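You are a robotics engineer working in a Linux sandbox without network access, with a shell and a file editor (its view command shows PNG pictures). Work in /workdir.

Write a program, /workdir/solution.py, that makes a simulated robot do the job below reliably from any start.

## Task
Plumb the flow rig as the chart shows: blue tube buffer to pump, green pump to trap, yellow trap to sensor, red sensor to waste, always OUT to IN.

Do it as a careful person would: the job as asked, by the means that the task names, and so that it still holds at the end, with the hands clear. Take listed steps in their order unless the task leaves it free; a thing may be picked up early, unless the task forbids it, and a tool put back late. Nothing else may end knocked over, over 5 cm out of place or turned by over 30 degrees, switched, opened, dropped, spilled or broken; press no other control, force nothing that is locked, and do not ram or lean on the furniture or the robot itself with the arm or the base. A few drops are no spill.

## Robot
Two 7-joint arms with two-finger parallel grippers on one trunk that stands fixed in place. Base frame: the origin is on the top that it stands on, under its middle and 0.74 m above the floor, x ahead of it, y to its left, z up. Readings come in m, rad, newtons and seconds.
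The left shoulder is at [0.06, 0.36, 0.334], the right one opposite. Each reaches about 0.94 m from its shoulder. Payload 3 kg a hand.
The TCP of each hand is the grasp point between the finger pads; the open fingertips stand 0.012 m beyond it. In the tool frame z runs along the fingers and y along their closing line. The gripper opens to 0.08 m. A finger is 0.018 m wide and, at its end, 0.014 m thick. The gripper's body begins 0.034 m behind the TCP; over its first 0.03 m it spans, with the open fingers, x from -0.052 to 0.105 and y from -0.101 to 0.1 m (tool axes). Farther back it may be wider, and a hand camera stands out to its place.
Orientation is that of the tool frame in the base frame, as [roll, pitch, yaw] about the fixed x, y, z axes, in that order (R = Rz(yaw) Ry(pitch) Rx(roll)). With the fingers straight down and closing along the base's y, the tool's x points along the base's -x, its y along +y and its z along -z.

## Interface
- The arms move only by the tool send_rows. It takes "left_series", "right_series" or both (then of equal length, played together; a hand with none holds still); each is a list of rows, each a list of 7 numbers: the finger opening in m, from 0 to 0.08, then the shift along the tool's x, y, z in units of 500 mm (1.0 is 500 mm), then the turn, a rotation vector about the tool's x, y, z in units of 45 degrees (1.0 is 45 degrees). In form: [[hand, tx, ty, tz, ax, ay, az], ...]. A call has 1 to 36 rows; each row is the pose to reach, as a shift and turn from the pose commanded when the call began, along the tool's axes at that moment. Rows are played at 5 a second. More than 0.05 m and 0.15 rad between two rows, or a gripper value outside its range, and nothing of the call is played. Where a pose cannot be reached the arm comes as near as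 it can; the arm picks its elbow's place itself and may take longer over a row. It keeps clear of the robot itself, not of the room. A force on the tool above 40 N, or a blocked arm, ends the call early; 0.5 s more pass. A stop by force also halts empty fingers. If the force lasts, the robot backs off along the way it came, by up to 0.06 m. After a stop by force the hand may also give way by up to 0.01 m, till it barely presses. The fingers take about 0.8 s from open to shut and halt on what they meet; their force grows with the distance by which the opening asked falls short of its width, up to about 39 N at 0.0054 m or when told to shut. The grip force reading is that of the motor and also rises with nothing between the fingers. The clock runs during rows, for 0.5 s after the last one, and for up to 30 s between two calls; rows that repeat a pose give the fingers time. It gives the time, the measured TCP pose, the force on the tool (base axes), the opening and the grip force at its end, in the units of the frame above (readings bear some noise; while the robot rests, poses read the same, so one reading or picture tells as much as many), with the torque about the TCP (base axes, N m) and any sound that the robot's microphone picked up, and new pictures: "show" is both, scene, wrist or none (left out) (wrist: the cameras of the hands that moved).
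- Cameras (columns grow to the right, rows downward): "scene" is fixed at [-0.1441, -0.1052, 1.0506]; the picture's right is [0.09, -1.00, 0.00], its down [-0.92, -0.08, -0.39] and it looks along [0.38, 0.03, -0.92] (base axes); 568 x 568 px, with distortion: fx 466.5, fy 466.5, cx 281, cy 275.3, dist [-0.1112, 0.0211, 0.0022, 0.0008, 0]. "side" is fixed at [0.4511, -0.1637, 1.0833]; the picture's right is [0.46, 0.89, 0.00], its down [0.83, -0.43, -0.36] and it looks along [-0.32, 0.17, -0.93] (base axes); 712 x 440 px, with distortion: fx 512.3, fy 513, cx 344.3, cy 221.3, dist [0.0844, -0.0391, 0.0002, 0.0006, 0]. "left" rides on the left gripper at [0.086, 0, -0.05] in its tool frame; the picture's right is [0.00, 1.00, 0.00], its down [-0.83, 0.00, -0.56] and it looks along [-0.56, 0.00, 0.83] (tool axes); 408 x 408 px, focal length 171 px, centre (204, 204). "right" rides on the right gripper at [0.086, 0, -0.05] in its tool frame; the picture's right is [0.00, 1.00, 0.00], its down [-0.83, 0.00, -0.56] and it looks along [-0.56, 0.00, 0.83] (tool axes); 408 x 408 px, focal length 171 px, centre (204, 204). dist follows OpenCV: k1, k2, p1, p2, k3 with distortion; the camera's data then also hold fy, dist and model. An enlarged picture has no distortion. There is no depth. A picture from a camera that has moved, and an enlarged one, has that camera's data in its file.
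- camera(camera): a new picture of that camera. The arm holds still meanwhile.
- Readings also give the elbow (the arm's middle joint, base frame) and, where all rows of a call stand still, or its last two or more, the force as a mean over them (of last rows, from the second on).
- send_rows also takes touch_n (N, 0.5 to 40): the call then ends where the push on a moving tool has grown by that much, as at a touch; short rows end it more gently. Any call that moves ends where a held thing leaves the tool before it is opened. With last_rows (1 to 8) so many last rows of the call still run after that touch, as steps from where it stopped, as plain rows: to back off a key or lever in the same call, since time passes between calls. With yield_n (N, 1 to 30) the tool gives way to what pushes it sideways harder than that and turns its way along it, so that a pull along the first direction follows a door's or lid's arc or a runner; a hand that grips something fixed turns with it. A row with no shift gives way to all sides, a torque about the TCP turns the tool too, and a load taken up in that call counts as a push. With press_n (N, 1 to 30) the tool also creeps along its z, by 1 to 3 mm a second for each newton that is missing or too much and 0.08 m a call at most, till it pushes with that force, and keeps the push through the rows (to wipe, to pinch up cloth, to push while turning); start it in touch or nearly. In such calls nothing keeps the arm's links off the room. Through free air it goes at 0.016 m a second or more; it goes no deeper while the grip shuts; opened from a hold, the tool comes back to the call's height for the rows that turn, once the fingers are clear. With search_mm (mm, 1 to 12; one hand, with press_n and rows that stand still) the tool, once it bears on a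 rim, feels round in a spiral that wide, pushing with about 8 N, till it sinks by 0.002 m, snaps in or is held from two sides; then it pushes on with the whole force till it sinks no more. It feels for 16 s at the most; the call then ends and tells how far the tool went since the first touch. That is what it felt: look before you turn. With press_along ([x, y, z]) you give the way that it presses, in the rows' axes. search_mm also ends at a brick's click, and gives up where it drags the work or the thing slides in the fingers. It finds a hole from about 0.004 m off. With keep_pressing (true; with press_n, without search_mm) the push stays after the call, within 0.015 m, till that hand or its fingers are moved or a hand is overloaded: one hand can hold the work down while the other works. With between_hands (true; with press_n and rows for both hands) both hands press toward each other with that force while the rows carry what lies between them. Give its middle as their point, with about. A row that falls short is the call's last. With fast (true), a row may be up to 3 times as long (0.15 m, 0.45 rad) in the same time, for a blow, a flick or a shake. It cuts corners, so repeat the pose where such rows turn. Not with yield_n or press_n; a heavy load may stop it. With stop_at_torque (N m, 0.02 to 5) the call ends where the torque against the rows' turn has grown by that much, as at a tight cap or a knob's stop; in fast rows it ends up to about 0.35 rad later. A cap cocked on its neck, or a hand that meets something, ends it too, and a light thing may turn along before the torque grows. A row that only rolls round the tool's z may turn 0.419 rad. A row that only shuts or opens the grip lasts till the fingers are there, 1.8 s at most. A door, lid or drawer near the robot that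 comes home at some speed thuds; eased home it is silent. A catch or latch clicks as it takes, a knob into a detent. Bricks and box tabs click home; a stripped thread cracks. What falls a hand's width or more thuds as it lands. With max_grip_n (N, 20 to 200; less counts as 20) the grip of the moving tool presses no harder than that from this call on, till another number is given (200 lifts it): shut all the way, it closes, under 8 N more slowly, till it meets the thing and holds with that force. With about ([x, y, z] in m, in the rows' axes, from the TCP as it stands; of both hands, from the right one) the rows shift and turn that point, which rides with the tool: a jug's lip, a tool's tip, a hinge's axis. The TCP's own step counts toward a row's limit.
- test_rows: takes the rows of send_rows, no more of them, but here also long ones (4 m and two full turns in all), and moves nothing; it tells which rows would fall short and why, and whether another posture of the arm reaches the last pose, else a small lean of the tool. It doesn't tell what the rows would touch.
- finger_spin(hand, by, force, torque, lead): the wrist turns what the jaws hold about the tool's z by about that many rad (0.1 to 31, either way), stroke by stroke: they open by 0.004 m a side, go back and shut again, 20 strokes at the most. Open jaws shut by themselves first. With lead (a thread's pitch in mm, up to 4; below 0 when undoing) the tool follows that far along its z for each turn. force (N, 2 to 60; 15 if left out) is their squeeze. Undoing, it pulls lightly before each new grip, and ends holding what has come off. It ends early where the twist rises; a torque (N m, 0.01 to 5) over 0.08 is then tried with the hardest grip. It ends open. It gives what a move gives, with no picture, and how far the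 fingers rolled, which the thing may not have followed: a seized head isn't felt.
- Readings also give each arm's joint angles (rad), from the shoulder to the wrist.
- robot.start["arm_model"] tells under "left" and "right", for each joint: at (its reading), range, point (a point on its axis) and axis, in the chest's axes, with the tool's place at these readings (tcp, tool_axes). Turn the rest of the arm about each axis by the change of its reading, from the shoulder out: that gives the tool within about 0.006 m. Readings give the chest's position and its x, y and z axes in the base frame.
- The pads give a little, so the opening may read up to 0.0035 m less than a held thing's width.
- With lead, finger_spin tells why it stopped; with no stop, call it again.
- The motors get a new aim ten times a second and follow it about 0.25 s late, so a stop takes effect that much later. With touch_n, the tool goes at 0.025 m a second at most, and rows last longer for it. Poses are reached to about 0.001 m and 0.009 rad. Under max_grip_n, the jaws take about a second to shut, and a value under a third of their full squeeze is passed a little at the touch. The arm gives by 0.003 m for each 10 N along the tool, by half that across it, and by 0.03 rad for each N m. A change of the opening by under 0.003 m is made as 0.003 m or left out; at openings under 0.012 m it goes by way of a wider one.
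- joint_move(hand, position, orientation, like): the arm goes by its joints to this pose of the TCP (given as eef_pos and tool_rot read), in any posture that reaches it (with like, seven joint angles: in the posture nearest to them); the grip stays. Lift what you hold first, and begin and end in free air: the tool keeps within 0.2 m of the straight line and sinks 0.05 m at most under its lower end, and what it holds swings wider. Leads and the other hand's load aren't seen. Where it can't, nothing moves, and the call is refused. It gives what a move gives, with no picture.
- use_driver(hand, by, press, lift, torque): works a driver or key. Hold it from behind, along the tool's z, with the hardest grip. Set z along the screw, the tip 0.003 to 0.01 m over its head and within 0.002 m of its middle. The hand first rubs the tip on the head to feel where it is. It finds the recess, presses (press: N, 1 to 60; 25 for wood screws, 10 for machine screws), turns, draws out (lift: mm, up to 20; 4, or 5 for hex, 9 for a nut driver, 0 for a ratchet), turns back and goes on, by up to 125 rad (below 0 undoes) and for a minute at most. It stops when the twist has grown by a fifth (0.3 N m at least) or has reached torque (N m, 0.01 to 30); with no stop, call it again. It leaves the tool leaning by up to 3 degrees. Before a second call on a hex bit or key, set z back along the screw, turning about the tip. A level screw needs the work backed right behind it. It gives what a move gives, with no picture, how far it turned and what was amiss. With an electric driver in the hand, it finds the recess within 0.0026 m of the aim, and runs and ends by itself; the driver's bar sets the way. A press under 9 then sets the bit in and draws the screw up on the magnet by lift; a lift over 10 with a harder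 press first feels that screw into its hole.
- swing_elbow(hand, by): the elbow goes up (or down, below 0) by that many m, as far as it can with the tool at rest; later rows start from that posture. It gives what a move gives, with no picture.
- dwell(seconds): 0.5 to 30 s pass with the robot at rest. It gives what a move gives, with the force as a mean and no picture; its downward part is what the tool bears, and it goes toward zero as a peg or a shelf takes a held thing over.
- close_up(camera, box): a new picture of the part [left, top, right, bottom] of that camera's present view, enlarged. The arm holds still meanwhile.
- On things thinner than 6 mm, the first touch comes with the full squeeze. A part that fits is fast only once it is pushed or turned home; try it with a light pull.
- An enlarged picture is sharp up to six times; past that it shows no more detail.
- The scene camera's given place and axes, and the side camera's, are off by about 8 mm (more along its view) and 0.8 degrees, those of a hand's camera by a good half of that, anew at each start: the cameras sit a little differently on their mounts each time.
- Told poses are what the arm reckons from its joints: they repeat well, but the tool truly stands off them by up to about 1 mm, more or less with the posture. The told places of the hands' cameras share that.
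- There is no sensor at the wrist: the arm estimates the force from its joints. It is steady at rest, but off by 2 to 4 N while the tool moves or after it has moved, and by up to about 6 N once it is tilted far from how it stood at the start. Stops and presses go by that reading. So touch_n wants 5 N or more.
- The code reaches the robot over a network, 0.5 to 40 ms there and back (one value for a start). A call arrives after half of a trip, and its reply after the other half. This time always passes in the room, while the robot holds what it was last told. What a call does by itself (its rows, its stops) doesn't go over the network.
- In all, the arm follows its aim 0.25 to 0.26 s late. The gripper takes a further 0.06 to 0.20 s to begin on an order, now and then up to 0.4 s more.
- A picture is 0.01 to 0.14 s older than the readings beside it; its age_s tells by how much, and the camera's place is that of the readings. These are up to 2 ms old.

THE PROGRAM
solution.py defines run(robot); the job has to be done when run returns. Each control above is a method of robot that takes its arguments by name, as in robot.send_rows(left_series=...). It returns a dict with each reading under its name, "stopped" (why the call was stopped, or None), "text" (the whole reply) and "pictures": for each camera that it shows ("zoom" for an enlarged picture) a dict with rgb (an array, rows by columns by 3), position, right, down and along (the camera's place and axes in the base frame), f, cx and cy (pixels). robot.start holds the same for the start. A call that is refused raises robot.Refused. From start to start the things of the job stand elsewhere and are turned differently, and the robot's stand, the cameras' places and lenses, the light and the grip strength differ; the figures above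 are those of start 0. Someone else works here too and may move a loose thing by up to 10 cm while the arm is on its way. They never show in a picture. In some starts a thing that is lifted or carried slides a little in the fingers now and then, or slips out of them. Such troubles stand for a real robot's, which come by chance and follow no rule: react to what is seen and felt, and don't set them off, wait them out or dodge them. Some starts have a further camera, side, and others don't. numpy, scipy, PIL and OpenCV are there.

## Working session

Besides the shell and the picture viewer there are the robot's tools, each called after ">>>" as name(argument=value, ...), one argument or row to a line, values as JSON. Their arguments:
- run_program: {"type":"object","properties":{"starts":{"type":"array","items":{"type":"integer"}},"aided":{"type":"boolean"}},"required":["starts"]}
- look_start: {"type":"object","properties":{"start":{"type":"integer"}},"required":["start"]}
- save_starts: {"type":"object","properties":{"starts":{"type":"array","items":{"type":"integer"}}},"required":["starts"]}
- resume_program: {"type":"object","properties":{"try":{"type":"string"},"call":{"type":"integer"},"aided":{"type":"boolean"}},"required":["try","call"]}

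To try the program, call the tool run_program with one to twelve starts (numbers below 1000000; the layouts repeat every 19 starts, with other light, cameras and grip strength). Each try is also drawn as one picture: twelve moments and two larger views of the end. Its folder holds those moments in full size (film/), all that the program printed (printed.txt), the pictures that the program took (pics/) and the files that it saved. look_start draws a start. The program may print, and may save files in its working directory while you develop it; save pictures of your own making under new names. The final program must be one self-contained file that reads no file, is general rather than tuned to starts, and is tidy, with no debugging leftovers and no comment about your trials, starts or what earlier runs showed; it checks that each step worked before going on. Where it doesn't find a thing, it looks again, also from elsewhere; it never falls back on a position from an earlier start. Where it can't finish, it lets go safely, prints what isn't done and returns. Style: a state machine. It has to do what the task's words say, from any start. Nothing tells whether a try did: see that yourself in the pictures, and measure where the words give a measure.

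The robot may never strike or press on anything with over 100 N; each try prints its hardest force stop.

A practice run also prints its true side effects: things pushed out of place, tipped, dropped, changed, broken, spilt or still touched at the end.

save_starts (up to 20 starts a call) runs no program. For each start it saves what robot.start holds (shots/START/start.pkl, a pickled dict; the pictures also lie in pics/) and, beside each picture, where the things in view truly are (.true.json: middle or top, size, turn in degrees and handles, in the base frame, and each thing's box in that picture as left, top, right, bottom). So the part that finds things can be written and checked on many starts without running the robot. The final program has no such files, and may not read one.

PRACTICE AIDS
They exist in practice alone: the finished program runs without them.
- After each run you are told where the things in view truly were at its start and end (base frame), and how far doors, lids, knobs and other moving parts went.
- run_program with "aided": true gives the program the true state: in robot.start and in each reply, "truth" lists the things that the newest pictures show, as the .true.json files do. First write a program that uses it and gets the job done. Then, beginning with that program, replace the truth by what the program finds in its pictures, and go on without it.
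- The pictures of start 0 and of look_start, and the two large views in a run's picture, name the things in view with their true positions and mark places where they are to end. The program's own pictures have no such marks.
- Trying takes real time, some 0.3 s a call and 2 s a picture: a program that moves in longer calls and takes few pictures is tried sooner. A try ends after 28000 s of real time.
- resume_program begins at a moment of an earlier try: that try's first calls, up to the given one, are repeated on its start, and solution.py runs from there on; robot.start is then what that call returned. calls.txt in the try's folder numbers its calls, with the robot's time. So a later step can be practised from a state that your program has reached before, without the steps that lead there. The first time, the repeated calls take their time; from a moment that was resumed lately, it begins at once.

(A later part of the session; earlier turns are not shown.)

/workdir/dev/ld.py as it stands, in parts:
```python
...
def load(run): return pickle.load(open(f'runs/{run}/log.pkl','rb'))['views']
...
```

```bash
cd /workdir; cat src/c_plan.py src/d_move.py; cat dev/wrap.py dev/build.sh dev/e10.py
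```

```text
# ---------------------------------------------------------------------------------------------
# Planning grips
# ---------------------------------------------------------------------------------------------

PLUG_TILT = 26.0  # lean of the hand that keeps its body off the bottles and its camera off the table
PLUG_SPOT = -0.007  # where along a connector it is held for plugging
HOVER = 0.05
PAD_HALF, PAD_TIP, PAD_THICKNESS = 0.009, 0.012, 0.014

# Points on the underside of the hand's body, its sensor box, its camera and the wrist (tool axes).
_ACROSS = np.linspace(-0.1, 0.1, 21)
_ROUND = np.array([attitude(yaw)[:, 0] for yaw in range(0, 360, 30)])
HAND_BODY = np.concatenate([points.reshape(-1, 3) for points in (
    grid([-0.019, 0.0, 0.019], _ACROSS, [-0.034]), grid([-0.03, 0.03], _ACROSS[::2], [-0.07]),
    grid([-0.052], [-0.016, 0.0, 0.016], [-0.049, -0.086]),
    grid([0.0975], [-0.02, 0.0, 0.02], [-0.055]), grid([0.074, 0.109], [-0.02, 0.02], [-0.07]),
    0.045 * _ROUND - 0.107 * UP, 0.055 * _ROUND - 0.16 * UP, 0.075 * _ROUND - 0.21 * UP)])


def hand_points(pose, opening):
    sides = np.array([-1.0, 1.0])
    tips = grid(PAD_HALF * sides, np.outer(sides, opening / 2 + np.array([0, PAD_THICKNESS])).ravel(),
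                [PAD_TIP, -0.005])
    roots = grid(0.011 * sides, sides * (opening / 2 + 0.026), [-0.03])
    return pose.place(np.concatenate([tips.reshape(-1, 3), roots.reshape(-1, 3), HAND_BODY]))


def lowest_height(axes):
    """The height of the tool's point at which the fingertips just clear the table."""
    return PAD_TIP * abs(axes[2, 2]) + PAD_HALF * abs(axes[2, 0]) + 0.0008


def interference(pose, opening, cloud):
    """How badly a hand that comes down along its fingers meets the tubes in the cloud."""
    if not len(cloud):
        return 0.0
    x, y, z = pose.inverse().place(cloud[:, :3]).T

    def depth(half_x, middle_x, half_y, bottom):
        inside = np.minimum.reduce([half_x - np.abs(x - middle_x), half_y - np.abs(y), bottom - z])
        return 1000 * float((inside + cloud[:, 3]).max())

    fingers = depth(PAD_HALF + 0.001, 0.0, opening / 2 + PAD_THICKNESS + 0.001, PAD_TIP)
    body = max(depth(0.02, 0.0, 0.1, -0.034), depth(0.02, 0.092, 0.02, -0.055))
    return 1.5 * np.clip(fingers, 0.0, 4.0) + 0.03 * np.clip(body, 0.0, 30.0)


@dataclass
class Grip:
    """A way to take hold of a connector, or of its tube at the distance -spot behind it."""
    connector: Connector
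    spot: float
    pose: Pose
    opening: float
    held: Pose  # of the connector in the tool's frame, once the jaws have turned it into line
    cost: float = 0.0

    @property
    def on_collar(self):
        return self.spot > RELIEF[0]

    @property
    def facing(self):
        """Whether the nose points away from the camera, as it must for plugging."""
        return self.held.axes[0, 0] < 0

    @property
    def fit_to_plug(self):
        lean = pitch_of(self.held.axes[:, 0])
        return self.facing and abs(self.spot - PLUG_SPOT) < 0.004 and abs(lean - PLUG_TILT) < 5.0


def make_grip(connector, spot, point, way, yaw, tilt, height):
    """The grip at a point where connector or tube runs along way, the hand turned by yaw."""
    axes = tool_axes(yaw, tilt)
    pose = Pose(np.r_[point[:2], max(height, lowest_height(axes))], axes)
    skew = wrap(yaw - heading_of(way))
    heading = yaw if abs(skew) < 90 else yaw + 180
    lying = Pose(point, attitude(heading, pitch_of(way) if spot > RELIEF[0] else 0.0))
    skew = np.radians(wrap(heading - heading_of(way)))
    width = 2 * COLLAR[2] if spot > RELIEF[0] - PAD_HALF else 2 * RELIEF[2]
    opening = width / np.cos(skew) + 2 * PAD_HALF * abs(np.tan(skew)) + 0.008
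    held = pose.inverse() @ lying.shifted(-spot * lying.axes[:, 0])
    return Grip(connector, spot, pose, opening, held, 1.4 * abs(skew))


def possible_grips(connector, own_cloud, other_cloud, rig, plugged):
    """Every grip on this connector or its tube that keeps the hand off the rig, with its cost."""
    trace = trace_tube(connector, own_cloud)
    spots = [(spot, connector.at(spot), connector.axis) for spot in (PLUG_SPOT, 0.005, -0.001, -0.0105, -0.016)]
    spots += [(-distance, point, way) for distance, point, way in trace[1::2]]
    line = np.array(list(connector.at(np.arange(RELIEF[0], NOSE[1], 0.003)))
                    + [point for _, point, _ in trace])
    apart = np.linalg.norm((own_cloud[:, None, :3] - line) * [1, 1, 0.3], axis=2).min(axis=1)
    cloud = np.concatenate([own_cloud[apart > 0.006], other_cloud])
    grips = []
    for (spot, point, way), flip, skew in itertools.product(spots, (0, 180), range(-30, 31, 10)):
        on_collar = spot > RELIEF[0]
        manners = [(tilt, point[2] + 0.007) for tilt in (0.0, 14.0, -15.0, -28.0)]
        if on_collar:
            level_tilt = PLUG_TILT + np.clip(pitch_of(way), -8.0, 3.0)
            manners += [(level_tilt, point[2] + 0.009), (0.0, point[2] + 0.0103)]
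        for tilt, height in manners:
            grip = make_grip(connector, spot, point, way, heading_of(way) + flip + skew, tilt, height)
            room = min(rig.clearance(hand_points(pose, grip.opening), plugged)
                       for pose in (grip.pose, grip.pose.drawn_back(HOVER)))
            if room < 0.003:
                continue
            grip.cost += interference(grip.pose, grip.opening, cloud) + 100 * max(0.007 - room, 0)
            grip.cost += 40 * abs(spot - PLUG_SPOT) if on_collar else 2.0 - 15 * spot
            grip.cost += 0.0 if grip.fit_to_plug else 1.0 + 0.01 * abs(tilt)
            grip.cost += 1.5 * (not grip.facing) + 1.0 * (tilt == 0 and height > point[2] + 0.01)
            grips.append(grip)
    return grips


# ---------------------------------------------------------------------------------------------
# Moving
# ---------------------------------------------------------------------------------------------

CAMERA_PLACE = np.array([0.086, 0.0, -0.05])
CAMERA_AXES = np.array([[0.0, 1.0, 0.0], [-0.827, 0.0, -0.563], [-0.563, 0.0, 0.827]])
CAMERA_FOCAL, CAMERA_SIZE = 171.0, 408
PARK_JOINTS = [0.0, -0.3, 0.0, 2.3, 0.0, 1.2, 0.0]
WORK_JOINTS = [1.2, -0.3, 0.0, 2.55, 0.0, 0.95, 1.1]
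TRAVEL_HEIGHT = 0.10


class Setback(Exception):
    """A step didn't work; the message says how."""


class Arm:
    """One arm with its hand and camera. side is +1 for the left arm and -1 for the right."""

    def __init__(self, robot, readings, name, side):
        self.robot, self.readings, self.name, self.side = robot, readings, name, side
        self.opening = min(readings[name + "_width"], 0.08)
        self.mount, self.white, self.rig = np.zeros(6), None, None
        self.park_pose = Pose(np.array([0.42, 0.40 * side, 0.42]), tool_axes())
        self.ready_pose = Pose(np.array([0.25, -0.02 * side, 0.29]), tool_axes())
        self.sounds = []

    @property
    def pose(self):
        return Pose(np.array(self.readings[self.name + "_eef_pos"]),
                    Rotation.from_euler("xyz", self.readings[self.name + "_tool_rot"]).as_matrix())

    @property
    def width(self):
        return self.readings[self.name + "_width"]

    @property
    def twisted(self):
        """Whether the upper arm has crept round so far that the elbow might swing outward."""
        return abs(self.readings[self.name + "_joint angles"][2]) > 0.45

    def note(self, reply):
        self.readings.update(reply)
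        self.sounds.append(str(reply.get("heard", "")))
        return reply

    def series(self, poses):
        back, rows = self.pose.inverse(), []
        for pose in poses:
            local = back @ pose
            turn = Rotation.from_matrix(local.axes).as_rotvec() / (np.pi / 4)
            rows.append([float(value) for value in (self.opening, *local.position / 0.5, *turn)])
        return {self.name + "_series": rows}

    def send(self, poses, **options):
        return self.note(self.robot.send_rows(**self.series(poses), **options))

    def move(self, *goals, step=0.04):
        """Go through free air from goal to goal and come to rest at the last."""
        poses = [self.pose]
        for goal in goals:
            poses += poses[-1].towards(goal, step)
        poses = poses[1:] + poses[-1:] * 2
        for first in range(0, len(poses), 36):
            stopped = self.send(poses[first:first + 36])["stopped"]
            if stopped:
                raise Setback(stopped)

    def miss(self, goal):
        """How far the fingertips and the hand are from where they should be."""
        probes = np.array([[0.0, 0.0, 0.0], [0.0, 0.1, -0.03], [0.1, 0.0, -0.05]])
        return np.linalg.norm(self.pose.place(probes) - goal.place(probes), axis=1).max()

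    def feel_to(self, goal, force=7.0):
        """Go slowly to the goal, ending at a touch. Returns how far short of it the hand is."""
        self.send(self.pose.towards(goal, 0.005) + [goal], touch_n=force)
        return np.linalg.norm(self.pose.position - goal.position)

    def set_opening(self, opening):
        self.opening = opening
        self.send([self.pose] * 2)

    def can_reach(self, *poses):
        return "fall short" not in self.robot.test_rows(**self.series(poses))["text"]

    def swing_to(self, pose, joints):
        """Go by the joints to a pose high above the rig, into the posture nearest the given one."""
        turn = Rotation.from_matrix(pose.axes).as_euler("xyz")
        reply = self.note(self.robot.joint_move(hand=self.name, position=pose.position.tolist(),
                                                orientation=turn.tolist(), like=joints))
        if reply["stopped"] or self.miss(pose) > 0.02:
            raise Setback(reply["stopped"] or f"the {self.name} arm fell short")

    def look(self, points=None):
        """A picture from this hand's camera, enlarged about the points if any are given."""
        if points is None:
            picture = self.robot.camera(camera=self.name)["pictures"][self.name]
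        else:
            local = (self.pose.inverse().place(points) - CAMERA_PLACE - self.mount[:3]) @ CAMERA_AXES.T
            pixels = CAMERA_SIZE / 2 + CAMERA_FOCAL * local[:, :2] / np.maximum(local[:, 2:], 0.02)
            pixels = np.clip(pixels, 0, CAMERA_SIZE)
            half = max(np.ptp(pixels, axis=0).max(), CAMERA_SIZE / 6) / 2
            middle = np.clip((pixels.min(axis=0) + pixels.max(axis=0)) / 2, half, CAMERA_SIZE - half)
            box = [int(value) for value in (*(middle - half), *(middle + half))]
            picture = self.robot.close_up(camera=self.name, box=box)["pictures"]["zoom"]
        if self.white is None:
            self.white = white_of(picture)
        return View(picture, self.pose.axes, self.mount, self.white)


def around(point, reach, height=0.0):
    """The corners of a box about a point."""
    return point + grid([-reach, reach], [-reach, reach], [-height, height]).reshape(-1, 3)




# ======================= development logging (not part of the final program) =======================
import pickle as _pk, time as _tm, traceback as _tb
np.set_printoptions(precision=4, suppress=True, linewidth=200)
_LOG = {'views': [], 'events': []}
_F = open('dev.txt', 'w')
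def _say(*a):
    print(*a, file=_F, flush=True)
_PL = [None]
class _Spy:
    def __init__(s, r): s._r = r; s.start = r.start; s.Refused = r.Refused; s.truth = None; s.n = 0
    def __getattr__(s, k):
        f = getattr(s._r, k)
        def g(**kw):
            r = f(**kw); s.n += 1
            if r.get('truth'): s.truth = r['truth']
            if k in ('camera', 'close_up'):
                s.pic = list(r['pictures'].values())[0]
            elif k == 'test_rows':
                if 'fall short' in r['text']: _say('      test no:', r['text'][28:130])
            else:
                h = kw.get('hand') or ('left' if 'left_series' in kw else 'right')
                ex = [l for l in r['text'].split('\n') if not l.startswith(("left_", "right_", "chest", "time_s", "head")) and "joints allow" not in l]
                R = Rotation.from_euler('xyz', r[h + '_tool_rot']).as_matrix() @ np.diag([-1., 1, -1])
                e = Rotation.from_matrix(R).as_euler('ZYX', degrees=True) * [1, -1, 1]
                _say(f"    #{s.n} {r['time_s']} {k[:4]} {h[0]} {[a for a in kw if a.endswith('_n')] or ''} p", np.array(r[h + '_eef_pos']), np.round(e, 1), 'F', r[h + '_contact_force'], 'w', r[h + '_width'], 'q3', r[h + '_joint angles'][2], 'ey', r[h + '_elbow'][1], ' | '.join(ex)[:330])
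            return r
        return g
_look = Arm.look
def _look2(self, points=None):
    v = _look(self, points); pl = _PL[0]
    ok, jpg = cv2.imencode('.png', np.ascontiguousarray(self.robot.pic['rgb'][..., ::-1]))
    g = pl.grip
    _LOG['views'].append(dict({k: x for k, x in self.robot.pic.items() if k != 'rgb'}, png=jpg, n=self.robot.n, cam=self.name, state=pl._state, pos=self.pose.position, axes=self.pose.axes, mount=self.mount, white=self.white, rig=None if self.rig is None else self.rig.pose, truth=self.robot.truth, colour=pl.effort and pl.effort.port.colour, port=pl.effort and PORTS.index(pl.effort.port), held=g and (g.held.position.copy(), g.held.axes), plugged=[PORTS.index(p) for p in pl.plugged], target=pl.target))
    _say(f'    #{self.robot.n} view {len(_LOG["views"]) - 1}')
    return v
Arm.look = _look2
_fit = fit_connector
def fit_connector(views, colour, guess, spread, rounds=2):
    c = _fit(views, colour, guess, spread, rounds)
    if len(views) == 1: _say('      fit', colour, np.round((c.centre - guess.centre) * 1000, 1), round(heading_of(c.axis) - heading_of(guess.axis), 1), round(c.quality, 2))
    return c
def _wrap_state(name):
    f = getattr(Plumber, name)
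    def g(self):
        self._state = name; t = _tm.process_time()
        _say(name.upper(), self.effort and self.effort.port, self.arm and self.arm.name)
        _LOG['events'].append((name, self.effort and PORTS.index(self.effort.port), self.robot.n))
        r = f(self)
        if name == 'find_the_rig':
            for a in self.arms: _say('  rig', a.rig and a.rig.pose, a.mount)
        if name == 'seek': _say('  target', self.target)
        if name == 'survey':
            for c in self.connectors: _say('  conn', c.centre, round(heading_of(c.axis)), round(pitch_of(c.axis)), round(c.quality, 2))
            for t_ in self.robot.truth or []:
                if t_['name'] == self.effort.port.colour + ' connector': _say('  true', t_['centre'], wrap(t_['yaw'] + 90), t_['tilt'] - 90)
        if name == 'choose_grip' and r.__name__ == 'hover':
            q = self.grip; e = Rotation.from_matrix(q.pose.axes @ np.diag([-1., 1, -1])).as_euler('ZYX', degrees=True) * [1, -1, 1]
            _say('  grip', q.pose.position, np.round(e), 'spot', round(q.spot, 3), 'open', round(q.opening, 3), 'cost', round(q.cost, 2), 'plug' if q.fit_to_plug else '')
        if _tm.process_time() - t > 2: _say('  cpu', round(_tm.process_time() - t, 1))
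        return r
    g.__name__ = name
    setattr(Plumber, name, g)
for _n in 'clear_the_way find_the_rig choose_port seek survey choose_grip hover take lay_out regrip carry align press inspect recover finish'.split():
    if hasattr(Plumber, _n): _wrap_state(_n)
def run(robot):
    pl = _PL[0] = Plumber(_Spy(robot))
    try:
        pl.run()
    except Exception:
        _say(_tb.format_exc()); print(_tb.format_exc()[-900:])
    ev = _LOG['events']
    print(' '.join(f"{k}:" + ''.join({'seek': 's', 'take': 't', 'lay_out': 'L', 'regrip': 'r', 'press': 'P', 'recover': '!', 'inspect': 'I'}.get(n, '') for n, p, _ in ev if p == k) for k in range(8)))
    _pk.dump(_LOG, open('log.pkl', 'wb'))
cd /workdir
cat src/a_model.py src/b_see.py src/c_plan.py src/d_move.py src/e_job.py > dev/clean.py
if [ "$1" = final ]; then cp dev/clean.py solution.py; else cat dev/clean.py dev/wrap.py > solution.py; fi
python3 -m py_compile solution.py && wc -l solution.py
def run(robot):
    import pickle
    pl=Plumber(robot); L,R=pl.arms; out={}
    pl.clear_the_way()
    for a in pl.arms:
        a.park_pose=Pose(np.array([0.46,0.27*a.side,0.55]),tool_axes())
        a.swing_to(a.park_pose,[0.95,-0.4,-0.75,1.9,-0.3,1.85,0.3])
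        print(a.readings[a.name+'_joint angles'],a.readings[a.name+'_elbow'])
    robot.camera(camera='scene')
    R.swing_to(R.ready_pose,WORK_JOINTS)
    def t(*ps):
        return robot.test_rows(**R.series(ps))['text']
    for tilt in (14,20,26):
        for y in (-0.17,-0.138,-0.086,-0.026,0.138,0.188,0.224,0.274):
            for roll in (0,10,-10):
                g=Pose(np.array([0.238,y,0.055]),tool_axes(0,tilt,roll))
                out['plug',tilt,y,roll]=t(Pose(np.array([0.225,0.05,0.075]),tool_axes(0,tilt)),g.at_height(0.075),g,g.shifted([0.025,0,0]))
    for tilt in (-25,0,14,20,26):
        for yaw in (-60,-30,0,30,60):
            for x in (0.10,0.14,0.17,0.20,0.23):
                for y in (-0.2,-0.14,-0.08,-0.02,0.05,0.12,0.19,0.25):
                    if (tilt>0 and x==0.10) or (tilt<0 and x>0.18): continue
                    g=Pose(np.array([x,y,0.0155]),tool_axes(yaw,tilt))
                    out['pick',tilt,yaw,x,y]=t(Pose(np.array([0.22,0.0,0.16]),tool_axes(0,-6)),g.drawn_back(0.05),g)
    pickle.dump(out,open('log.pkl','wb'))
    R.swing_to(R.park_pose,[0.95,-0.4,-0.75,1.9,-0.3,1.85,0.3])
```

```bash
cd /workdir; cat src/e_job.py
```

```text
# ---------------------------------------------------------------------------------------------
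# The state machine
# ---------------------------------------------------------------------------------------------

MOST_LOOKS = 14  # for one port
MOST_INSPECTIONS = 5


@dataclass
class Effort:
    """What has been tried for the port in hand."""
    port: Port
    looks: int = 0
    presses: int = 0
    rechecked: bool = False
    stuck: set = field(default_factory=set)  # arms that found no good grip as things lie
    bad_grips: list = field(default_factory=list)
    bad_spots: list = field(default_factory=list)


class Plumber:
    """Each state is a method that returns the next state; None ends the job."""

    def __init__(self, robot):
        self.robot = robot
        readings = dict(robot.start)
        self.arms = [Arm(robot, readings, "left", 1), Arm(robot, readings, "right", -1)]
        self.arm = None  # the arm at work; the other one is parked
        self.plugged, self.given_up = set(), set()
        self.effort = self.grip = self.overview = self.target = None
        self.connectors, self.clouds = [], {}
        self.setbacks = self.inspections = 0
        self.verified = False

    def run(self):
        state = self.clear_the_way
        while state is not None:
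            try:
                state = state()
            except (Setback, self.robot.Refused) as setback:
                print(f"{state.__name__}: {setback}")
                self.setbacks += 1
                state = self.recover if self.setbacks < 25 else self.finish
                if self.setbacks > 28:
                    state = None
        missing = [str(port) for port in PORTS if port not in self.plugged]
        print("Not done: " + "; ".join(missing) if missing else "All four tubes are plugged in.")

    # --- helpers ------------------------------------------------------------------------------

    @property
    def rig(self):
        return self.arm.rig

    def other_arm(self):
        return self.arms[self.arm is self.arms[0]]

    def room(self, pose):
        if self.rig is None:
            return np.inf
        return self.rig.clearance(hand_points(pose, self.arm.opening), self.plugged)

    def travel(self, goal, step=0.04):
        """Go to the goal by a way high enough to pass over the tubes and to clear the rig."""
        here = self.arm.pose
        for height in np.arange(TRAVEL_HEIGHT, 0.3, 0.02):
            start, end = (pose.at_height(max(pose.position[2], height)) for pose in (here, goal))
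            if all(self.room(pose) > 0.008 for pose in start.towards(end, 0.015, 0.06)):
                break
        way = [pose for pose, given in ((start, here), (end, goal))
               if pose.position[2] > given.position[2] + 0.002]
        self.arm.move(*way, goal, step=step)

    def come_up(self):
        """Bring the working hand up to its ready pose, in a posture with the elbow on top."""
        if self.arm.miss(self.arm.ready_pose) > 0.01:
            self.travel(self.arm.ready_pose)
        if self.arm.twisted:
            self.arm.swing_to(self.arm.ready_pose, WORK_JOINTS)

    def put_arm_away(self):
        if self.arm is not None:
            self.come_up()
            self.arm.swing_to(self.arm.park_pose, PARK_JOINTS)
            self.arm = None

    def take_arm(self, arm):
        if arm is not self.arm:
            self.put_arm_away()
            self.arm = arm
            arm.swing_to(arm.ready_pose, WORK_JOINTS)

    def let_go(self):
        """Open the fingers a little and draw the hand back along them."""
        self.arm.set_opening(float(np.clip(self.arm.width + 0.011, 0.018, 0.08)))
        self.grip = None
        self.arm.move(self.arm.pose.drawn_back(0.04), step=0.015)

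    def can_plug(self, arm):
        """An arm can plug the ports in the middle and those on the side away from it."""
        return arm.side * arm.rig.mouth(self.effort.port)[1] < 0.045

    def holding(self):
        return self.arm.width > (0.009 if self.grip.on_collar else 0.0015)

    def is_plugged_one(self, connector):
        return any(np.linalg.norm(connector.centre - self.rig.seat(port).centre) < 0.008
                   for port in self.plugged)

    # --- getting ready ------------------------------------------------------------------------

    def clear_the_way(self):
        """Park both hands high and to the sides."""
        for arm in sorted(self.arms, key=lambda arm: -arm.side * arm.pose.position[1]):
            x, y, z = arm.pose.position
            raised = Pose(np.array([min(x, 0.55), y, max(z, 0.42)]), tool_axes())
            arm.opening = 0.08
            arm.move(raised, arm.park_pose, step=0.03)
        return self.find_the_rig

    def find_the_rig(self):
        """With each hand: find the rig, then calibrate the camera on its ports."""
        for arm in self.arms:
            for y, tilt in ((0.0, 12.0), (-0.08, 5.0), (0.05, 20.0)):
                if arm.rig is None:
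                    self.take_arm(arm)
                    self.come_up()
                    arm.move(Pose(np.array([0.23, y * arm.side, 0.24]), tool_axes(0.0, tilt)))
                    self.calibrate_arm(arm, find_rig(arm.look()))
            if arm.rig is None:
                print(f"The {arm.name} camera doesn't find the rig.")
                return self.finish
        return self.choose_port

    def calibrate_arm(self, arm, rough):
        if rough is None:
            return
        arm.rig, views, side = rough, [], arm.side
        for y, z, yaw, tilt, roll in ((0.03, 0.11, -30, 10, 0), (-0.04, 0.11, 25, 10, 0),
                                      (-0.14, 0.11, 0, 20, 0), (-0.10, 0.16, 0, -10, 15)):
            pose = Pose(rough.to_base([-0.065, y * side, z]),
                        tool_axes(rough.yaw + yaw * side, tilt, roll * side))
            self.travel(pose)
            views.append(arm.look(arm.pose.place(CAMERA_PLACE + around(UP, 0.82) @ CAMERA_AXES)))
        arm.mount, arm.rig = calibrate(views, rough) or (np.zeros(6), None)

    # --- finding a connector ------------------------------------------------------------------

    def choose_port(self):
        popped = any("pop" in sound for arm in self.arms for sound in arm.sounds)
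        waiting = [port for port in PORTS if port not in self.plugged | self.given_up]
        if (popped or not waiting and not self.verified) and self.inspections < MOST_INSPECTIONS:
            return self.inspect
        if not waiting:
            return self.finish
        self.effort = Effort(waiting[0])
        return self.seek

    def seek(self):
        """Look over the whole table for a loose end of the right colour, and choose an arm."""
        effort = self.effort
        effort.looks += 1
        if effort.looks > MOST_LOOKS:
            self.given_up.add(effort.port)
            return self.choose_port
        self.arm.opening = 0.08
        if self.arm.twisted:
            self.come_up()
        y = (0.0, -0.1, 0.04)[effort.looks // 3 % 3] * self.arm.side
        self.travel(Pose(np.array([self.rig.origin[0] - 0.02, y, 0.24]), tool_axes(0.0, -20.0)))
        self.overview = view = self.arm.look(self.rig.to_base(
            grid([-0.26, 0.0], [-0.32, 0.32], [0.0]).reshape(-1, 3)))
        seats = [view.project(self.rig.seat(port).centre) for port in self.plugged]
        ends = [end for end in spot_connectors([view], effort.port.colour, self.rig, (-0.4, 0.4),
                                               (COLLAR[2],), 0.3)
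                if all(np.linalg.norm(view.project(end.centre) - seat) * view.pixel_size(end.centre)
                       > 0.014 for seat in seats)]
        ends = [end for end in ends if end.quality > ends[0].quality - 0.2][:2]
        mouth = self.rig.mouth(effort.port)
        ends.sort(key=lambda end: np.linalg.norm(end.centre - mouth))
        if not ends:
            self.target = self.rig.to_base([-0.1, (0.0, 0.15, -0.15)[effort.looks % 3], 0.0])
        elif np.linalg.norm(ends[0].centre - ends[-1].centre) < 0.1:
            self.target = (ends[0].centre + ends[-1].centre) / 2
        else:
            self.target = ends[effort.looks // 3 % 2].centre
        self.take_arm(min(self.arms, key=lambda arm: self.arm_cost(arm, ends)))
        return self.survey

    def arm_cost(self, arm, ends):
        """Arms work best on the side away from them; the one that can plug is preferred."""
        near_side = min([arm.side * end.centre[1] for end in ends] or [arm.side * self.target[1]])
        return (10.0 * (arm.name in self.effort.stuck) + 5.0 * (near_side > 0.1)
                + 2.0 * (not self.can_plug(arm)) + 0.5 * (arm is not self.arm) + 8.0 * max(near_side, 0))

    def survey(self):
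        """Measure the connectors and the tubes about the target from three sides."""
        side, views = self.arm.side, []
        y = -side * np.clip(-side * self.target[1], 0.0, 0.15)
        x = self.rig.origin[0]
        for place, tilt in (([x - 0.02, y, 0.18], -20.0), ([x - 0.075, y + 0.08 * side, 0.16], -6.0),
                            ([x - 0.075, y - 0.08 * side, 0.16], -6.0)):
            self.travel(Pose(np.array(place), tool_axes(0.0, tilt)))
            views.append(self.arm.look(around(self.target - [0.02, 0.0, 0.0], 0.11)))
        found = {colour: measure_connectors(views, colour, self.rig, self.target) for colour in PAINTS}
        self.clouds = {colour: tube_points(views, colour, self.rig) for colour in PAINTS}
        for colour, connectors in found.items():
            noses = [np.r_[point, NOSE[2]] for one in connectors for point in one.at([0.014, 0.018])]
            self.clouds[colour] = np.concatenate([self.clouds[colour], np.reshape(noses, (-1, 4))])
        self.connectors = [connector for connector in found[self.effort.port.colour]
                           if not self.is_plugged_one(connector)]
        return self.choose_grip if self.connectors else self.seek

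    def choose_grip(self):
        """Take the cheapest grip that the arm reaches; if none is good, let the other arm try."""
        effort, colour = self.effort, self.effort.port.colour
        others = np.concatenate([cloud for name, cloud in self.clouds.items() if name != colour])
        mouth, grips = self.rig.mouth(effort.port), []
        for connector in self.connectors:
            for grip in possible_grips(connector, self.clouds[colour], others, self.rig, self.plugged):
                grip.cost += 2.0 * abs(connector.centre[1] - mouth[1])
                grip.cost += 1.0 * (grip.fit_to_plug and not self.can_plug(self.arm))
                grip.cost += sum(2.0 * np.exp(-np.linalg.norm(grip.pose.position - bad.position) / 0.01)
                                 for bad in effort.bad_grips)
                grips.append(grip)
        limit = np.inf if self.other_arm().name in effort.stuck else 6.0
        unreached = []
        for grip in sorted(grips, key=lambda grip: grip.cost):
            if grip.cost > limit or len(unreached) > 80:
                break
            if any(np.abs(grip.pose.axes - pose.axes).max() < 0.05
                   and np.linalg.norm(grip.pose.position - pose.position) < 0.015 for pose in unreached):
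                continue
            if self.arm.can_reach(grip.pose.drawn_back(HOVER), grip.pose):
                self.grip = grip
                return self.hover
            unreached.append(grip.pose)
        effort.stuck = {self.arm.name}
        return self.seek

    # --- taking it ----------------------------------------------------------------------------

    def hover(self):
        """Stand over the connector and check that it still lies there."""
        grip, effort = self.grip, self.effort
        above = grip.pose.drawn_back(HOVER)
        self.arm.opening = grip.opening
        self.travel(above)
        if self.arm.miss(above) > 0.008:
            effort.bad_grips.append(grip.pose)
            raise Setback("the hand doesn't get over the connector")
        view = self.arm.look(around(grip.connector.centre, 0.03, 0.01))
        seen = fit_connector([view], effort.port.colour, grip.connector, (0.004, 0.004, 0.0003, 8, 1))
        moved = seen.quality < 0.6 or np.linalg.norm(seen.centre - grip.connector.centre) > 0.004
        if moved and not effort.rechecked:
            effort.rechecked, self.grip = True, None
            return self.seek
        effort.rechecked = False
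        return self.take

    def take(self):
        """Feel down to the connector, shut the fingers and judge by their width what they hold."""
        grip, effort = self.grip, self.effort
        short = self.arm.feel_to(grip.pose)
        if short < 0.006:
            self.arm.set_opening(0.0)
        if short >= 0.006 or not self.holding():
            effort.bad_grips.append(grip.pose)
            self.let_go()
            return self.seek
        effort.stuck = set()
        grip.held = self.arm.pose.inverse() @ grip.pose @ grip.held
        grip.held.position[1] = 0.0
        clean = short < 0.0025 and self.arm.width < 0.0135
        if not clean:
            effort.bad_grips.append(grip.pose)
        if self.in_port(grip.connector) and grip.fit_to_plug:
            return self.press
        self.arm.move(self.arm.pose.drawn_back(0.03), step=0.012)
        return self.carry if clean and grip.fit_to_plug and self.can_plug(self.arm) else self.lay_out

    def in_port(self, connector):
        depth, side, height = (connector.at(NOSE[1]) - self.rig.mouth(self.effort.port)) @ self.rig.axes
        return depth > 0.0 and np.hypot(side, height) < 0.005

    def free_space(self, pose):
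        """How far the other tubes are from a place on the table, as the overview showed them."""
        view = self.overview
        points = pose.place(grid(np.arange(-0.04, 0.041, 0.002), np.arange(-0.04, 0.041, 0.002),
                                 [-0.004])[:, :, 0])
        taken = view.sample(view.other_paints(self.effort.port.colour), points) > 0.4
        distance = np.linalg.norm((points - pose.position) * [1.3, 1.0, 0.0], axis=2)
        return distance[taken].min() if taken.any() else 0.04

    def lay_out(self):
        """Lay the connector in a free place before the rig, pointing at it, for a better grip."""
        grip, arm, effort = self.grip, self.arm, self.effort
        plugger = arm if self.can_plug(arm) else self.other_arm()
        regrip = plugger is arm and grip.on_collar and grip.facing
        options = []
        for depth, y, heading in itertools.product((0.055, 0.07, 0.1, 0.13), np.arange(-0.12, 0.121, 0.015),
                                                   range(-90, 91, 15)):
            lying = Pose(np.r_[self.rig.to_base([-depth, 0.0, 0.0])[0], y, COLLAR[2]],
                         attitude(self.rig.yaw + heading))
            if plugger.side * y > 0.035 or arm.side * y > 0.05:
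                continue
            pose = lying @ grip.held.inverse()
            pose = pose.at_height(max(pose.position[2], lowest_height(pose.axes)))
            cost = abs(heading) / 20 + 40 * (depth - 0.055) + 4 * abs(y - grip.connector.centre[1])
            cost += sum(2.0 * np.exp(-np.linalg.norm(lying.position - bad) / 0.02)
                        for bad in effort.bad_spots)
            if self.room(pose) > 0.006 and hand_points(pose, 0.0)[-len(HAND_BODY):, 2].min() > 0.012:
                options.append((cost + 120 * max(0.033 - self.free_space(lying), 0), lying, pose))
        options.sort(key=lambda option: option[0])
        for _, lying, pose in options[:60]:
            if arm.can_reach(pose.shifted(0.03 * UP), pose):
                break
        else:
            effort.bad_grips.append(grip.pose)
            effort.stuck = {arm.name}
            arm.feel_to(arm.pose.at_height(grip.pose.position[2]))
            self.let_go()
            return self.seek
        effort.bad_spots.append(lying.position)
        self.travel(pose.shifted(0.025 * UP), step=0.025)
        if not self.holding():
            raise Setback("the connector slipped out")
        down = arm.feel_to(pose) < 0.002
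        again = make_grip(Connector(lying.position, lying.axes[:, 0]), PLUG_SPOT,
                          lying.place([PLUG_SPOT, 0.0, 0.0]), lying.axes[:, 0],
                          heading_of(lying.axes[:, 0]), PLUG_TILT, 0.0)
        if regrip and down and arm.width < 0.0135 and self.room(again.pose) > 0.004 and arm.can_reach(again.pose):
            self.grip = again
            return self.regrip
        self.let_go()
        return self.seek

    def regrip(self):
        """Lean the hand for plugging while its slightly opened fingers keep the connector in line."""
        arm, grip = self.arm, self.grip
        arm.set_opening(0.019)
        arm.move(arm.pose.at_height(grip.pose.position[2] + 0.001), grip.pose.shifted(0.001 * UP), step=0.005)
        return self.take

    # --- plugging it --------------------------------------------------------------------------

    def plug_pose(self, gap, roll):
        """The hand's pose that holds the nose level, that gap before the port."""
        aimed = Pose(self.rig.mouth(self.effort.port) - (gap + NOSE[1]) * self.rig.inward,
                     attitude(self.rig.yaw, 0.0, roll))
        return aimed @ self.grip.held.inverse()

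    def carry(self):
        """Bring the connector before its port and see how it sits in the fingers."""
        arm, grip = self.arm, self.grip
        for roll in (0, 8, -8, 15, -15, 22, -22):
            before, home = self.plug_pose(0.012, roll), self.plug_pose(-0.011, roll)
            if self.rig.clearance(home.place(HAND_BODY), self.plugged) > 0.002 and arm.can_reach(before, home):
                break
        else:
            self.effort.stuck = {arm.name}
            return self.lay_out
        self.travel(before, step=0.025)
        if not self.holding():
            raise Setback("the connector slipped out")
        view = arm.look(around((arm.pose @ grip.held).position, 0.014, 0.014))
        arm.move(self.plug_pose(0.004, roll), step=0.005)
        return self.press

    def press(self):
        """Press the connector in, feeling for the hole, until it snaps home."""
        arm, effort = self.arm, self.effort
        along = (arm.pose.axes.T @ self.rig.inward).tolist()
        arm.send([arm.pose] * 3, press_n=30, search_mm=5, press_along=along)
        if "snap" in arm.sounds[-1]:
            self.plugged.add(effort.port)
            self.verified = False
            self.let_go()
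            return self.choose_port
        effort.presses += 1
        arm.move(arm.pose.shifted(-0.02 * self.rig.inward), step=0.005)
        if not self.holding():
            raise Setback("the connector slipped out")
        return self.carry if effort.presses % 2 else self.lay_out

    # --- checking and ending ------------------------------------------------------------------

    def inspect(self):
        """Look at every port; those whose collar doesn't meet the panel are to be done again."""
        self.inspections += 1
        for arm in self.arms:
            arm.sounds.clear()
        self.arm.opening, unseen = 0.08, set(self.plugged)
        for y in (0.17, 0.0, -0.17, 0.1, -0.1):
            ports = [port for port in unseen if abs(self.rig.port_y(port) - y) < 0.13]
            if not ports:
                continue
            place = self.rig.to_base([-0.05, y, 0.15])
            place[1] = self.arm.side * min(self.arm.side * place[1], 0.09)
            self.travel(Pose(place, tool_axes(self.rig.yaw, -5.0)))
            seats = {port: self.rig.seat(port) for port in ports}
            view = self.arm.look(np.concatenate([around(seat.centre, 0.03) for seat in seats.values()]))
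            for port, seat in seats.items():
                seen = fit_connector([view], port.colour, seat, (0.004, 0.001, 0.0001, 2, 1))
                if seen.quality > 0.6 and (seat.centre - seen.centre) @ self.rig.inward < 0.003:
                    unseen.discard(port)
        self.plugged -= unseen
        self.verified = True
        return self.choose_port

    def recover(self):
        """After a setback: put down what is held, get the hand clear and look afresh."""
        if self.arm is None or self.effort is None:
            return self.clear_the_way if self.arm is None and self.effort is None else self.finish
        if self.grip is not None and self.arm.opening == 0.0 and self.holding():
            self.arm.feel_to(self.arm.pose.at_height(0.017))
        self.let_go()
        return self.seek

    def finish(self):
        if self.arm is not None and self.arm.opening == 0.0:
            self.arm.feel_to(self.arm.pose.at_height(0.017))
            self.let_go()
        self.put_arm_away()
        return None


def run(robot):
    Plumber(robot).run()
```

```bash
cd /workdir; sed -i 's/np.array(\[0.46,0.27\*a.side,0.55\])/np.array([0.52,0.22*a.side,0.55])/; s/\[0.95,-0.4,-0.75,1.9,-0.3,1.85,0.3\]/[0.95,-0.26,-0.55,1.75,-0.14,1.62,0.41]/g' dev/e10.py; cat dev/clean.py dev/e10.py > solution.py; python3 -m py_compile solution.py; tail -28 solution.py | head -12; cat dev/kin.py dev/ik.py | head -120
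```

```text
def run(robot):
    Plumber(robot).run()
def run(robot):
    import pickle
    pl=Plumber(robot); L,R=pl.arms; out={}
    pl.clear_the_way()
    for a in pl.arms:
        a.park_pose=Pose(np.array([0.52,0.22*a.side,0.55]),tool_axes())
        a.swing_to(a.park_pose,[0.95,-0.26,-0.55,1.75,-0.14,1.62,0.41])
        print(a.readings[a.name+'_joint angles'],a.readings[a.name+'_elbow'])
    robot.camera(camera='scene')
    R.swing_to(R.ready_pose,WORK_JOINTS)
import numpy as np,pickle
from scipy.spatial.transform import Rotation as Rot
np.set_printoptions(precision=3,suppress=True,linewidth=170)
S=pickle.load(open('/workdir/shots/0/start.pkl','rb'))
def fk(h,q,full=False):
    m=S['arm_model'][h]; R=np.eye(3); t=np.array([0,0,0.334]); pts=[];axs=[]
    for a,p,d in zip(m['axis'],m['point'],np.array(q)-m['at']):
        a=np.array(a);p=np.array(p); pts.append(R@p+t); axs.append(R@a)
        Q=Rot.from_rotvec(a*d).as_matrix(); t=t+R@(p-Q@p); R=R@Q
    p=R@np.array(m['tcp'])+t; Rt=R@np.array(m['tool_axes']).T
    return (p,Rt,np.array(pts),np.array(axs)) if full else (p,Rt)
if __name__=='__main__':
    for run in ('006','007'):
        L=pickle.load(open(f'runs/{run}_start0/log.pkl','rb')); prev=None
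        for p in L:
            if p['cam'] in('left','right'):
                h=p['cam']; q=p['last'][h+'_joint angles']
                if q==prev: continue
                prev=q
                P,R,pts,ax=fk(h,q,True)
                print(h,p['poses'][h][0],np.array(q),'elbow',np.array(p['last'][h+'_elbow']),'wrist',pts[5],(P-p['poses'][h][0])*1000)
import sys; sys.path.insert(0,'dev')
from kin import *
from lib import ori
from scipy.optimize import least_squares
rng=np.array(S['arm_model']['right']['range'])
def ik(h,p,R,q0,q3):
    def f(q):
        P,Q=fk(h,q); return np.r_[(P-p)*5,Rot.from_matrix(Q@R.T).as_rotvec(),(q[2]-q3)]
    s=least_squares(f,q0); return s.x,s.cost
if __name__=='__main__':
  for p,R in [([0.25,0.05,0.22],ori(0,10)),([0.25,0.1,0.22],ori(0,10)),([0.265,0.274,0.055],ori(0,25)),([0.265,0.274,0.055],ori(0,25,15)),([0.265,0.274,0.055],ori(0,25,-15)),([0.23,0.0,0.015],ori(0,25)),([0.265,-0.086,0.055],ori(0,25))]:
    print(p); q=np.array([1.2,0.3,0,2.4,-0.5,0.5,1.5])
    for q3 in (0.6,0.3,0,-0.3,-0.6,-0.9):
        x,c=ik('right',np.array(p),R,q,q3); P,Q,pts,ax=fk('right',x,True); print('  ',x,round(c,5),pts[3],pts[5])
```

>>> run_program(
  starts=[0],
  aided=true,
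)

```text
start 0: the program ran to its end; ended at 50 s after 879 calls; force stops 0; side effects: none; picture: runs/014_start0/film.png
truly, at the start (base frame, m): yellow tube middle [0.148, 0.188, 0.003]; yellow connector middle [0.249, 0.223, 0.007], turned -84.0 degrees; yellow connector middle [0.254, 0.173, 0.007], turned -84.0 degrees; red tube middle [0.149, 0.017, 0.003]; red connector middle [0.247, 0.064, 0.007], turned -75.0 degrees; red connector middle [0.253, 0.018, 0.007], turned -75.0 degrees; blue tube middle [0.14, -0.062, 0.003]; blue connector middle [0.248, -0.047, 0.007], turned -92.0 degrees; blue connector middle [0.239, -0.093, 0.007], turned -94.0 degrees; green tube middle [0.035, -0.101, 0.004]; green connector middle [0.134, -0.059, 0.007], turned -80.0 degrees; green connector middle [0.141, -0.112, 0.007], turned -82.0 degrees; plumbing chart middle [0.519, 0.045, 0.133], turned -86.0 degrees
truly, at the end (base frame, m): yellow tube middle [0.148, 0.188, 0.003]; yellow connector middle [0.249, 0.223, 0.007], turned -84.0 degrees; yellow connector middle [0.254, 0.173, 0.007], turned -84.0 degrees; red tube middle [0.149, 0.017, 0.003]; red connector middle [0.247, 0.064, 0.007], turned -75.0 degrees; red connector middle [0.253, 0.018, 0.007], turned -75.0 degrees; blue tube middle [0.14, -0.062, 0.003]; blue connector middle [0.248, -0.047, 0.007], turned -92.0 degrees; blue connector middle [0.239, -0.093, 0.007], turned -94.0 degrees; green tube middle [0.035, -0.101, 0.004]; green connector middle [0.134, -0.059, 0.007], turned -80.0 degrees; green connector middle [0.141, -0.112, 0.007], turned -82.0 degrees
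[0.93, -0.26, -0.531, 1.749, -0.134, 1.62, 0.41] [0.086, 0.395, 0.6578]
[0.935, -0.26, -0.538, 1.749, -0.129, 1.62, 0.405] [0.0858, -0.3951, 0.6579]
```

```bash
cd /workdir; cat > dev/r14.py <<'E'
import pickle,collections,re,sys
o=pickle.load(open('runs/014_start0/log.pkl','rb'))
def code(t):
    if 'fall short' not in t: return '.'
    if 'other arm' in t or "left arm" in t: return 'A'
    if 'body' in t or 'trunk' in t: return 'B'
    if 'joint' in t: return 'J'
    if 'reach' in t: return 'R'
    return '?'
c=collections.Counter(re.sub(r'[-\d.]+','#',t)[:230] for t in o.values())
for k,v in c.most_common(12): print(v,k)
for tilt in (14,20,26):
    print('plug',tilt,[(y,''.join(code(o['plug',tilt,y,r]) for r in (0,10,-10))) for y in (-0.17,-0.138,-0.086,-0.026,0.138,0.188,0.224,0.274)])
for tilt in (-25,0,14,20,26):
    print('tilt',tilt,' y: -0.2 -0.14 -0.08 -0.02 .05 .12 .19 .25 ; yaw -60..60')
    for x in (0.10,0.14,0.17,0.20,0.23):
        if ('pick',tilt,0,x,0.05) in o:
            print('  ',x,' '.join(''.join(code(o['pick',tilt,yaw,x,y]) for yaw in (-60,-30,0,30,60)) for y in (-0.2,-0.14,-0.08,-0.02,0.05,0.12,0.19,0.25)))
E
python3 dev/r14.py
```

```text
492 every row is in reach
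82 right hand would fall short: row #, # (row #: the arm would meet the robot's body; short by # m and # rad; no clear posture reaches the last pose from here; it does with the tool turned by [#, #, #] rad about the base axes)
65 right hand would fall short: row #, # (row #: the arm would meet the robot's body; short by # m and # rad; no clear posture reaches the last pose from here)
58 right hand would fall short: row #, # (row #: the arm would meet the robot's body; short by # m and # rad; another posture of the arm reaches the last pose)
45 right hand would fall short: row #, # (row #: joint # at its end (# is at the shoulder); short by # m and # rad; no clear posture reaches the last pose from here; it does with the tool turned by [#, #, #] rad about the base axes)
38 right hand would fall short: row # (row #: joint # at its end (# is at the shoulder); short by # m and # rad; another posture of the arm reaches the last pose)
30 right hand would fall short: row # (row #: the arm would meet the robot's body; short by # m and # rad; another posture of the arm reaches the last pose)
24 right hand would fall short: row # (row #: the arm would meet the robot's body; short by # m and # rad; no clear posture reaches the last pose from here; it does with the tool turned by [#, #, #] rad about the base axes)
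10 right hand would fall short: row #, # (row #: joint # at its end (# is at the shoulder); short by # m and # rad; no clear posture reaches the last pose from here)
6 right hand would fall short: row #, #, # (row #: joint #, # at its end (# is at the shoulder); short by # m and # rad; another posture of the arm reaches the last pose)
6 right hand would fall short: row #, # (row #: joint # at its end (# is at the shoulder); short by # m and # rad; another posture of the arm reaches the last pose)
4 right hand would fall short: row #, # (row #: joint #, # at its end (# is at the shoulder); short by # m and # rad; another posture of the arm reaches the last pose)
plug 14 [(-0.17, 'JJ.'), (-0.138, '.J.'), (-0.086, '...'), (-0.026, '...'), (0.138, '...'), (0.188, '...'), (0.224, '...'), (0.274, 'BBB')]
plug 20 [(-0.17, 'JJ.'), (-0.138, '.J.'), (-0.086, '...'), (-0.026, '...'), (0.138, '...'), (0.188, '...'), (0.224, '...'), (0.274, 'BBA')]
plug 26 [(-0.17, 'JJ.'), (-0.138, '.J.'), (-0.086, '...'), (-0.026, '...'), (0.138, '...'), (0.188, '...'), (0.224, '...'), (0.274, 'BBA')]
tilt -25  y: -0.2 -0.14 -0.08 -0.02 .05 .12 .19 .25 ; yaw -60..60
   0.1 JJJ.B JJ... ....B ....B B.... ..... ..BBB BBBBB
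   0.14 JJ... J.... ..... ..... ..... ..... ...BB BBBBB
   0.17 JJ... ..... ..... ..... ..... ..... ...BB BB.BB
tilt 0  y: -0.2 -0.14 -0.08 -0.02 .05 .12 .19 .25 ; yaw -60..60
   0.1 JJJJJ JJJJJ BBBBB BBB.B BB.B. BB... B.BB. BBBBB
   0.14 JJJJJ JJJJJ B.... B.B.. ..... ..... B.BB. BBBBB
   0.17 JJJJJ ..... ..... ..... ..... ..... B..B. BBBBB
   0.2 JJJJJ ..... ..... ..... ..... ..... ..... BBBBB
   0.23 JJJJJ ..... ..... ..... ..... ..... ..... .B..B
tilt 14  y: -0.2 -0.14 -0.08 -0.02 .05 .12 .19 .25 ; yaw -60..60
   0.14 JJJJJ ..JJB BB.JB BBB.B BBBB. BB... BBBB. BBBBB
   0.17 JJJJJ ....B ...B. B.... B.... B.... BBBB. BBBBB
   0.2 JJJJJ ..... ..... ..... ..... ..... BB... BBBBB
   0.23 .JJJJ ..... ..... ..... ..... ..... ..... BB.BB
tilt 20  y: -0.2 -0.14 -0.08 -0.02 .05 .12 .19 .25 ; yaw -60..60
   0.14 JJJJJ ..JBB BB.J. BBJ.B BBBB. BBB.. BBBB. BBBBB
   0.17 .JJJJ ...BB B..B. B.B.. BB.B. B.... BBBB. BBBBB
   0.2 .JJJJ ...BB ...B. ..... B.... B.... BB... BBBBB
   0.23 .JJBB ..... ..... ..... ..... B.... BB... BBBBB
tilt 26  y: -0.2 -0.14 -0.08 -0.02 .05 .12 .19 .25 ; yaw -60..60
   0.14 .JJJJ ..JBB BB.J. BBB.B BBBJ. BBBB. BBBB. BABBB
   0.17 .JJJJ ...BB BB.J. BBB.. BBBB. BBB.. BABB. BBBBB
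   0.2 .JJJJ ...BB B.... B.... BB... B.... BBB.. BBBBB
   0.23 .JJBB ...BB ..... ..... B.... B.... BB... BBBBB
```

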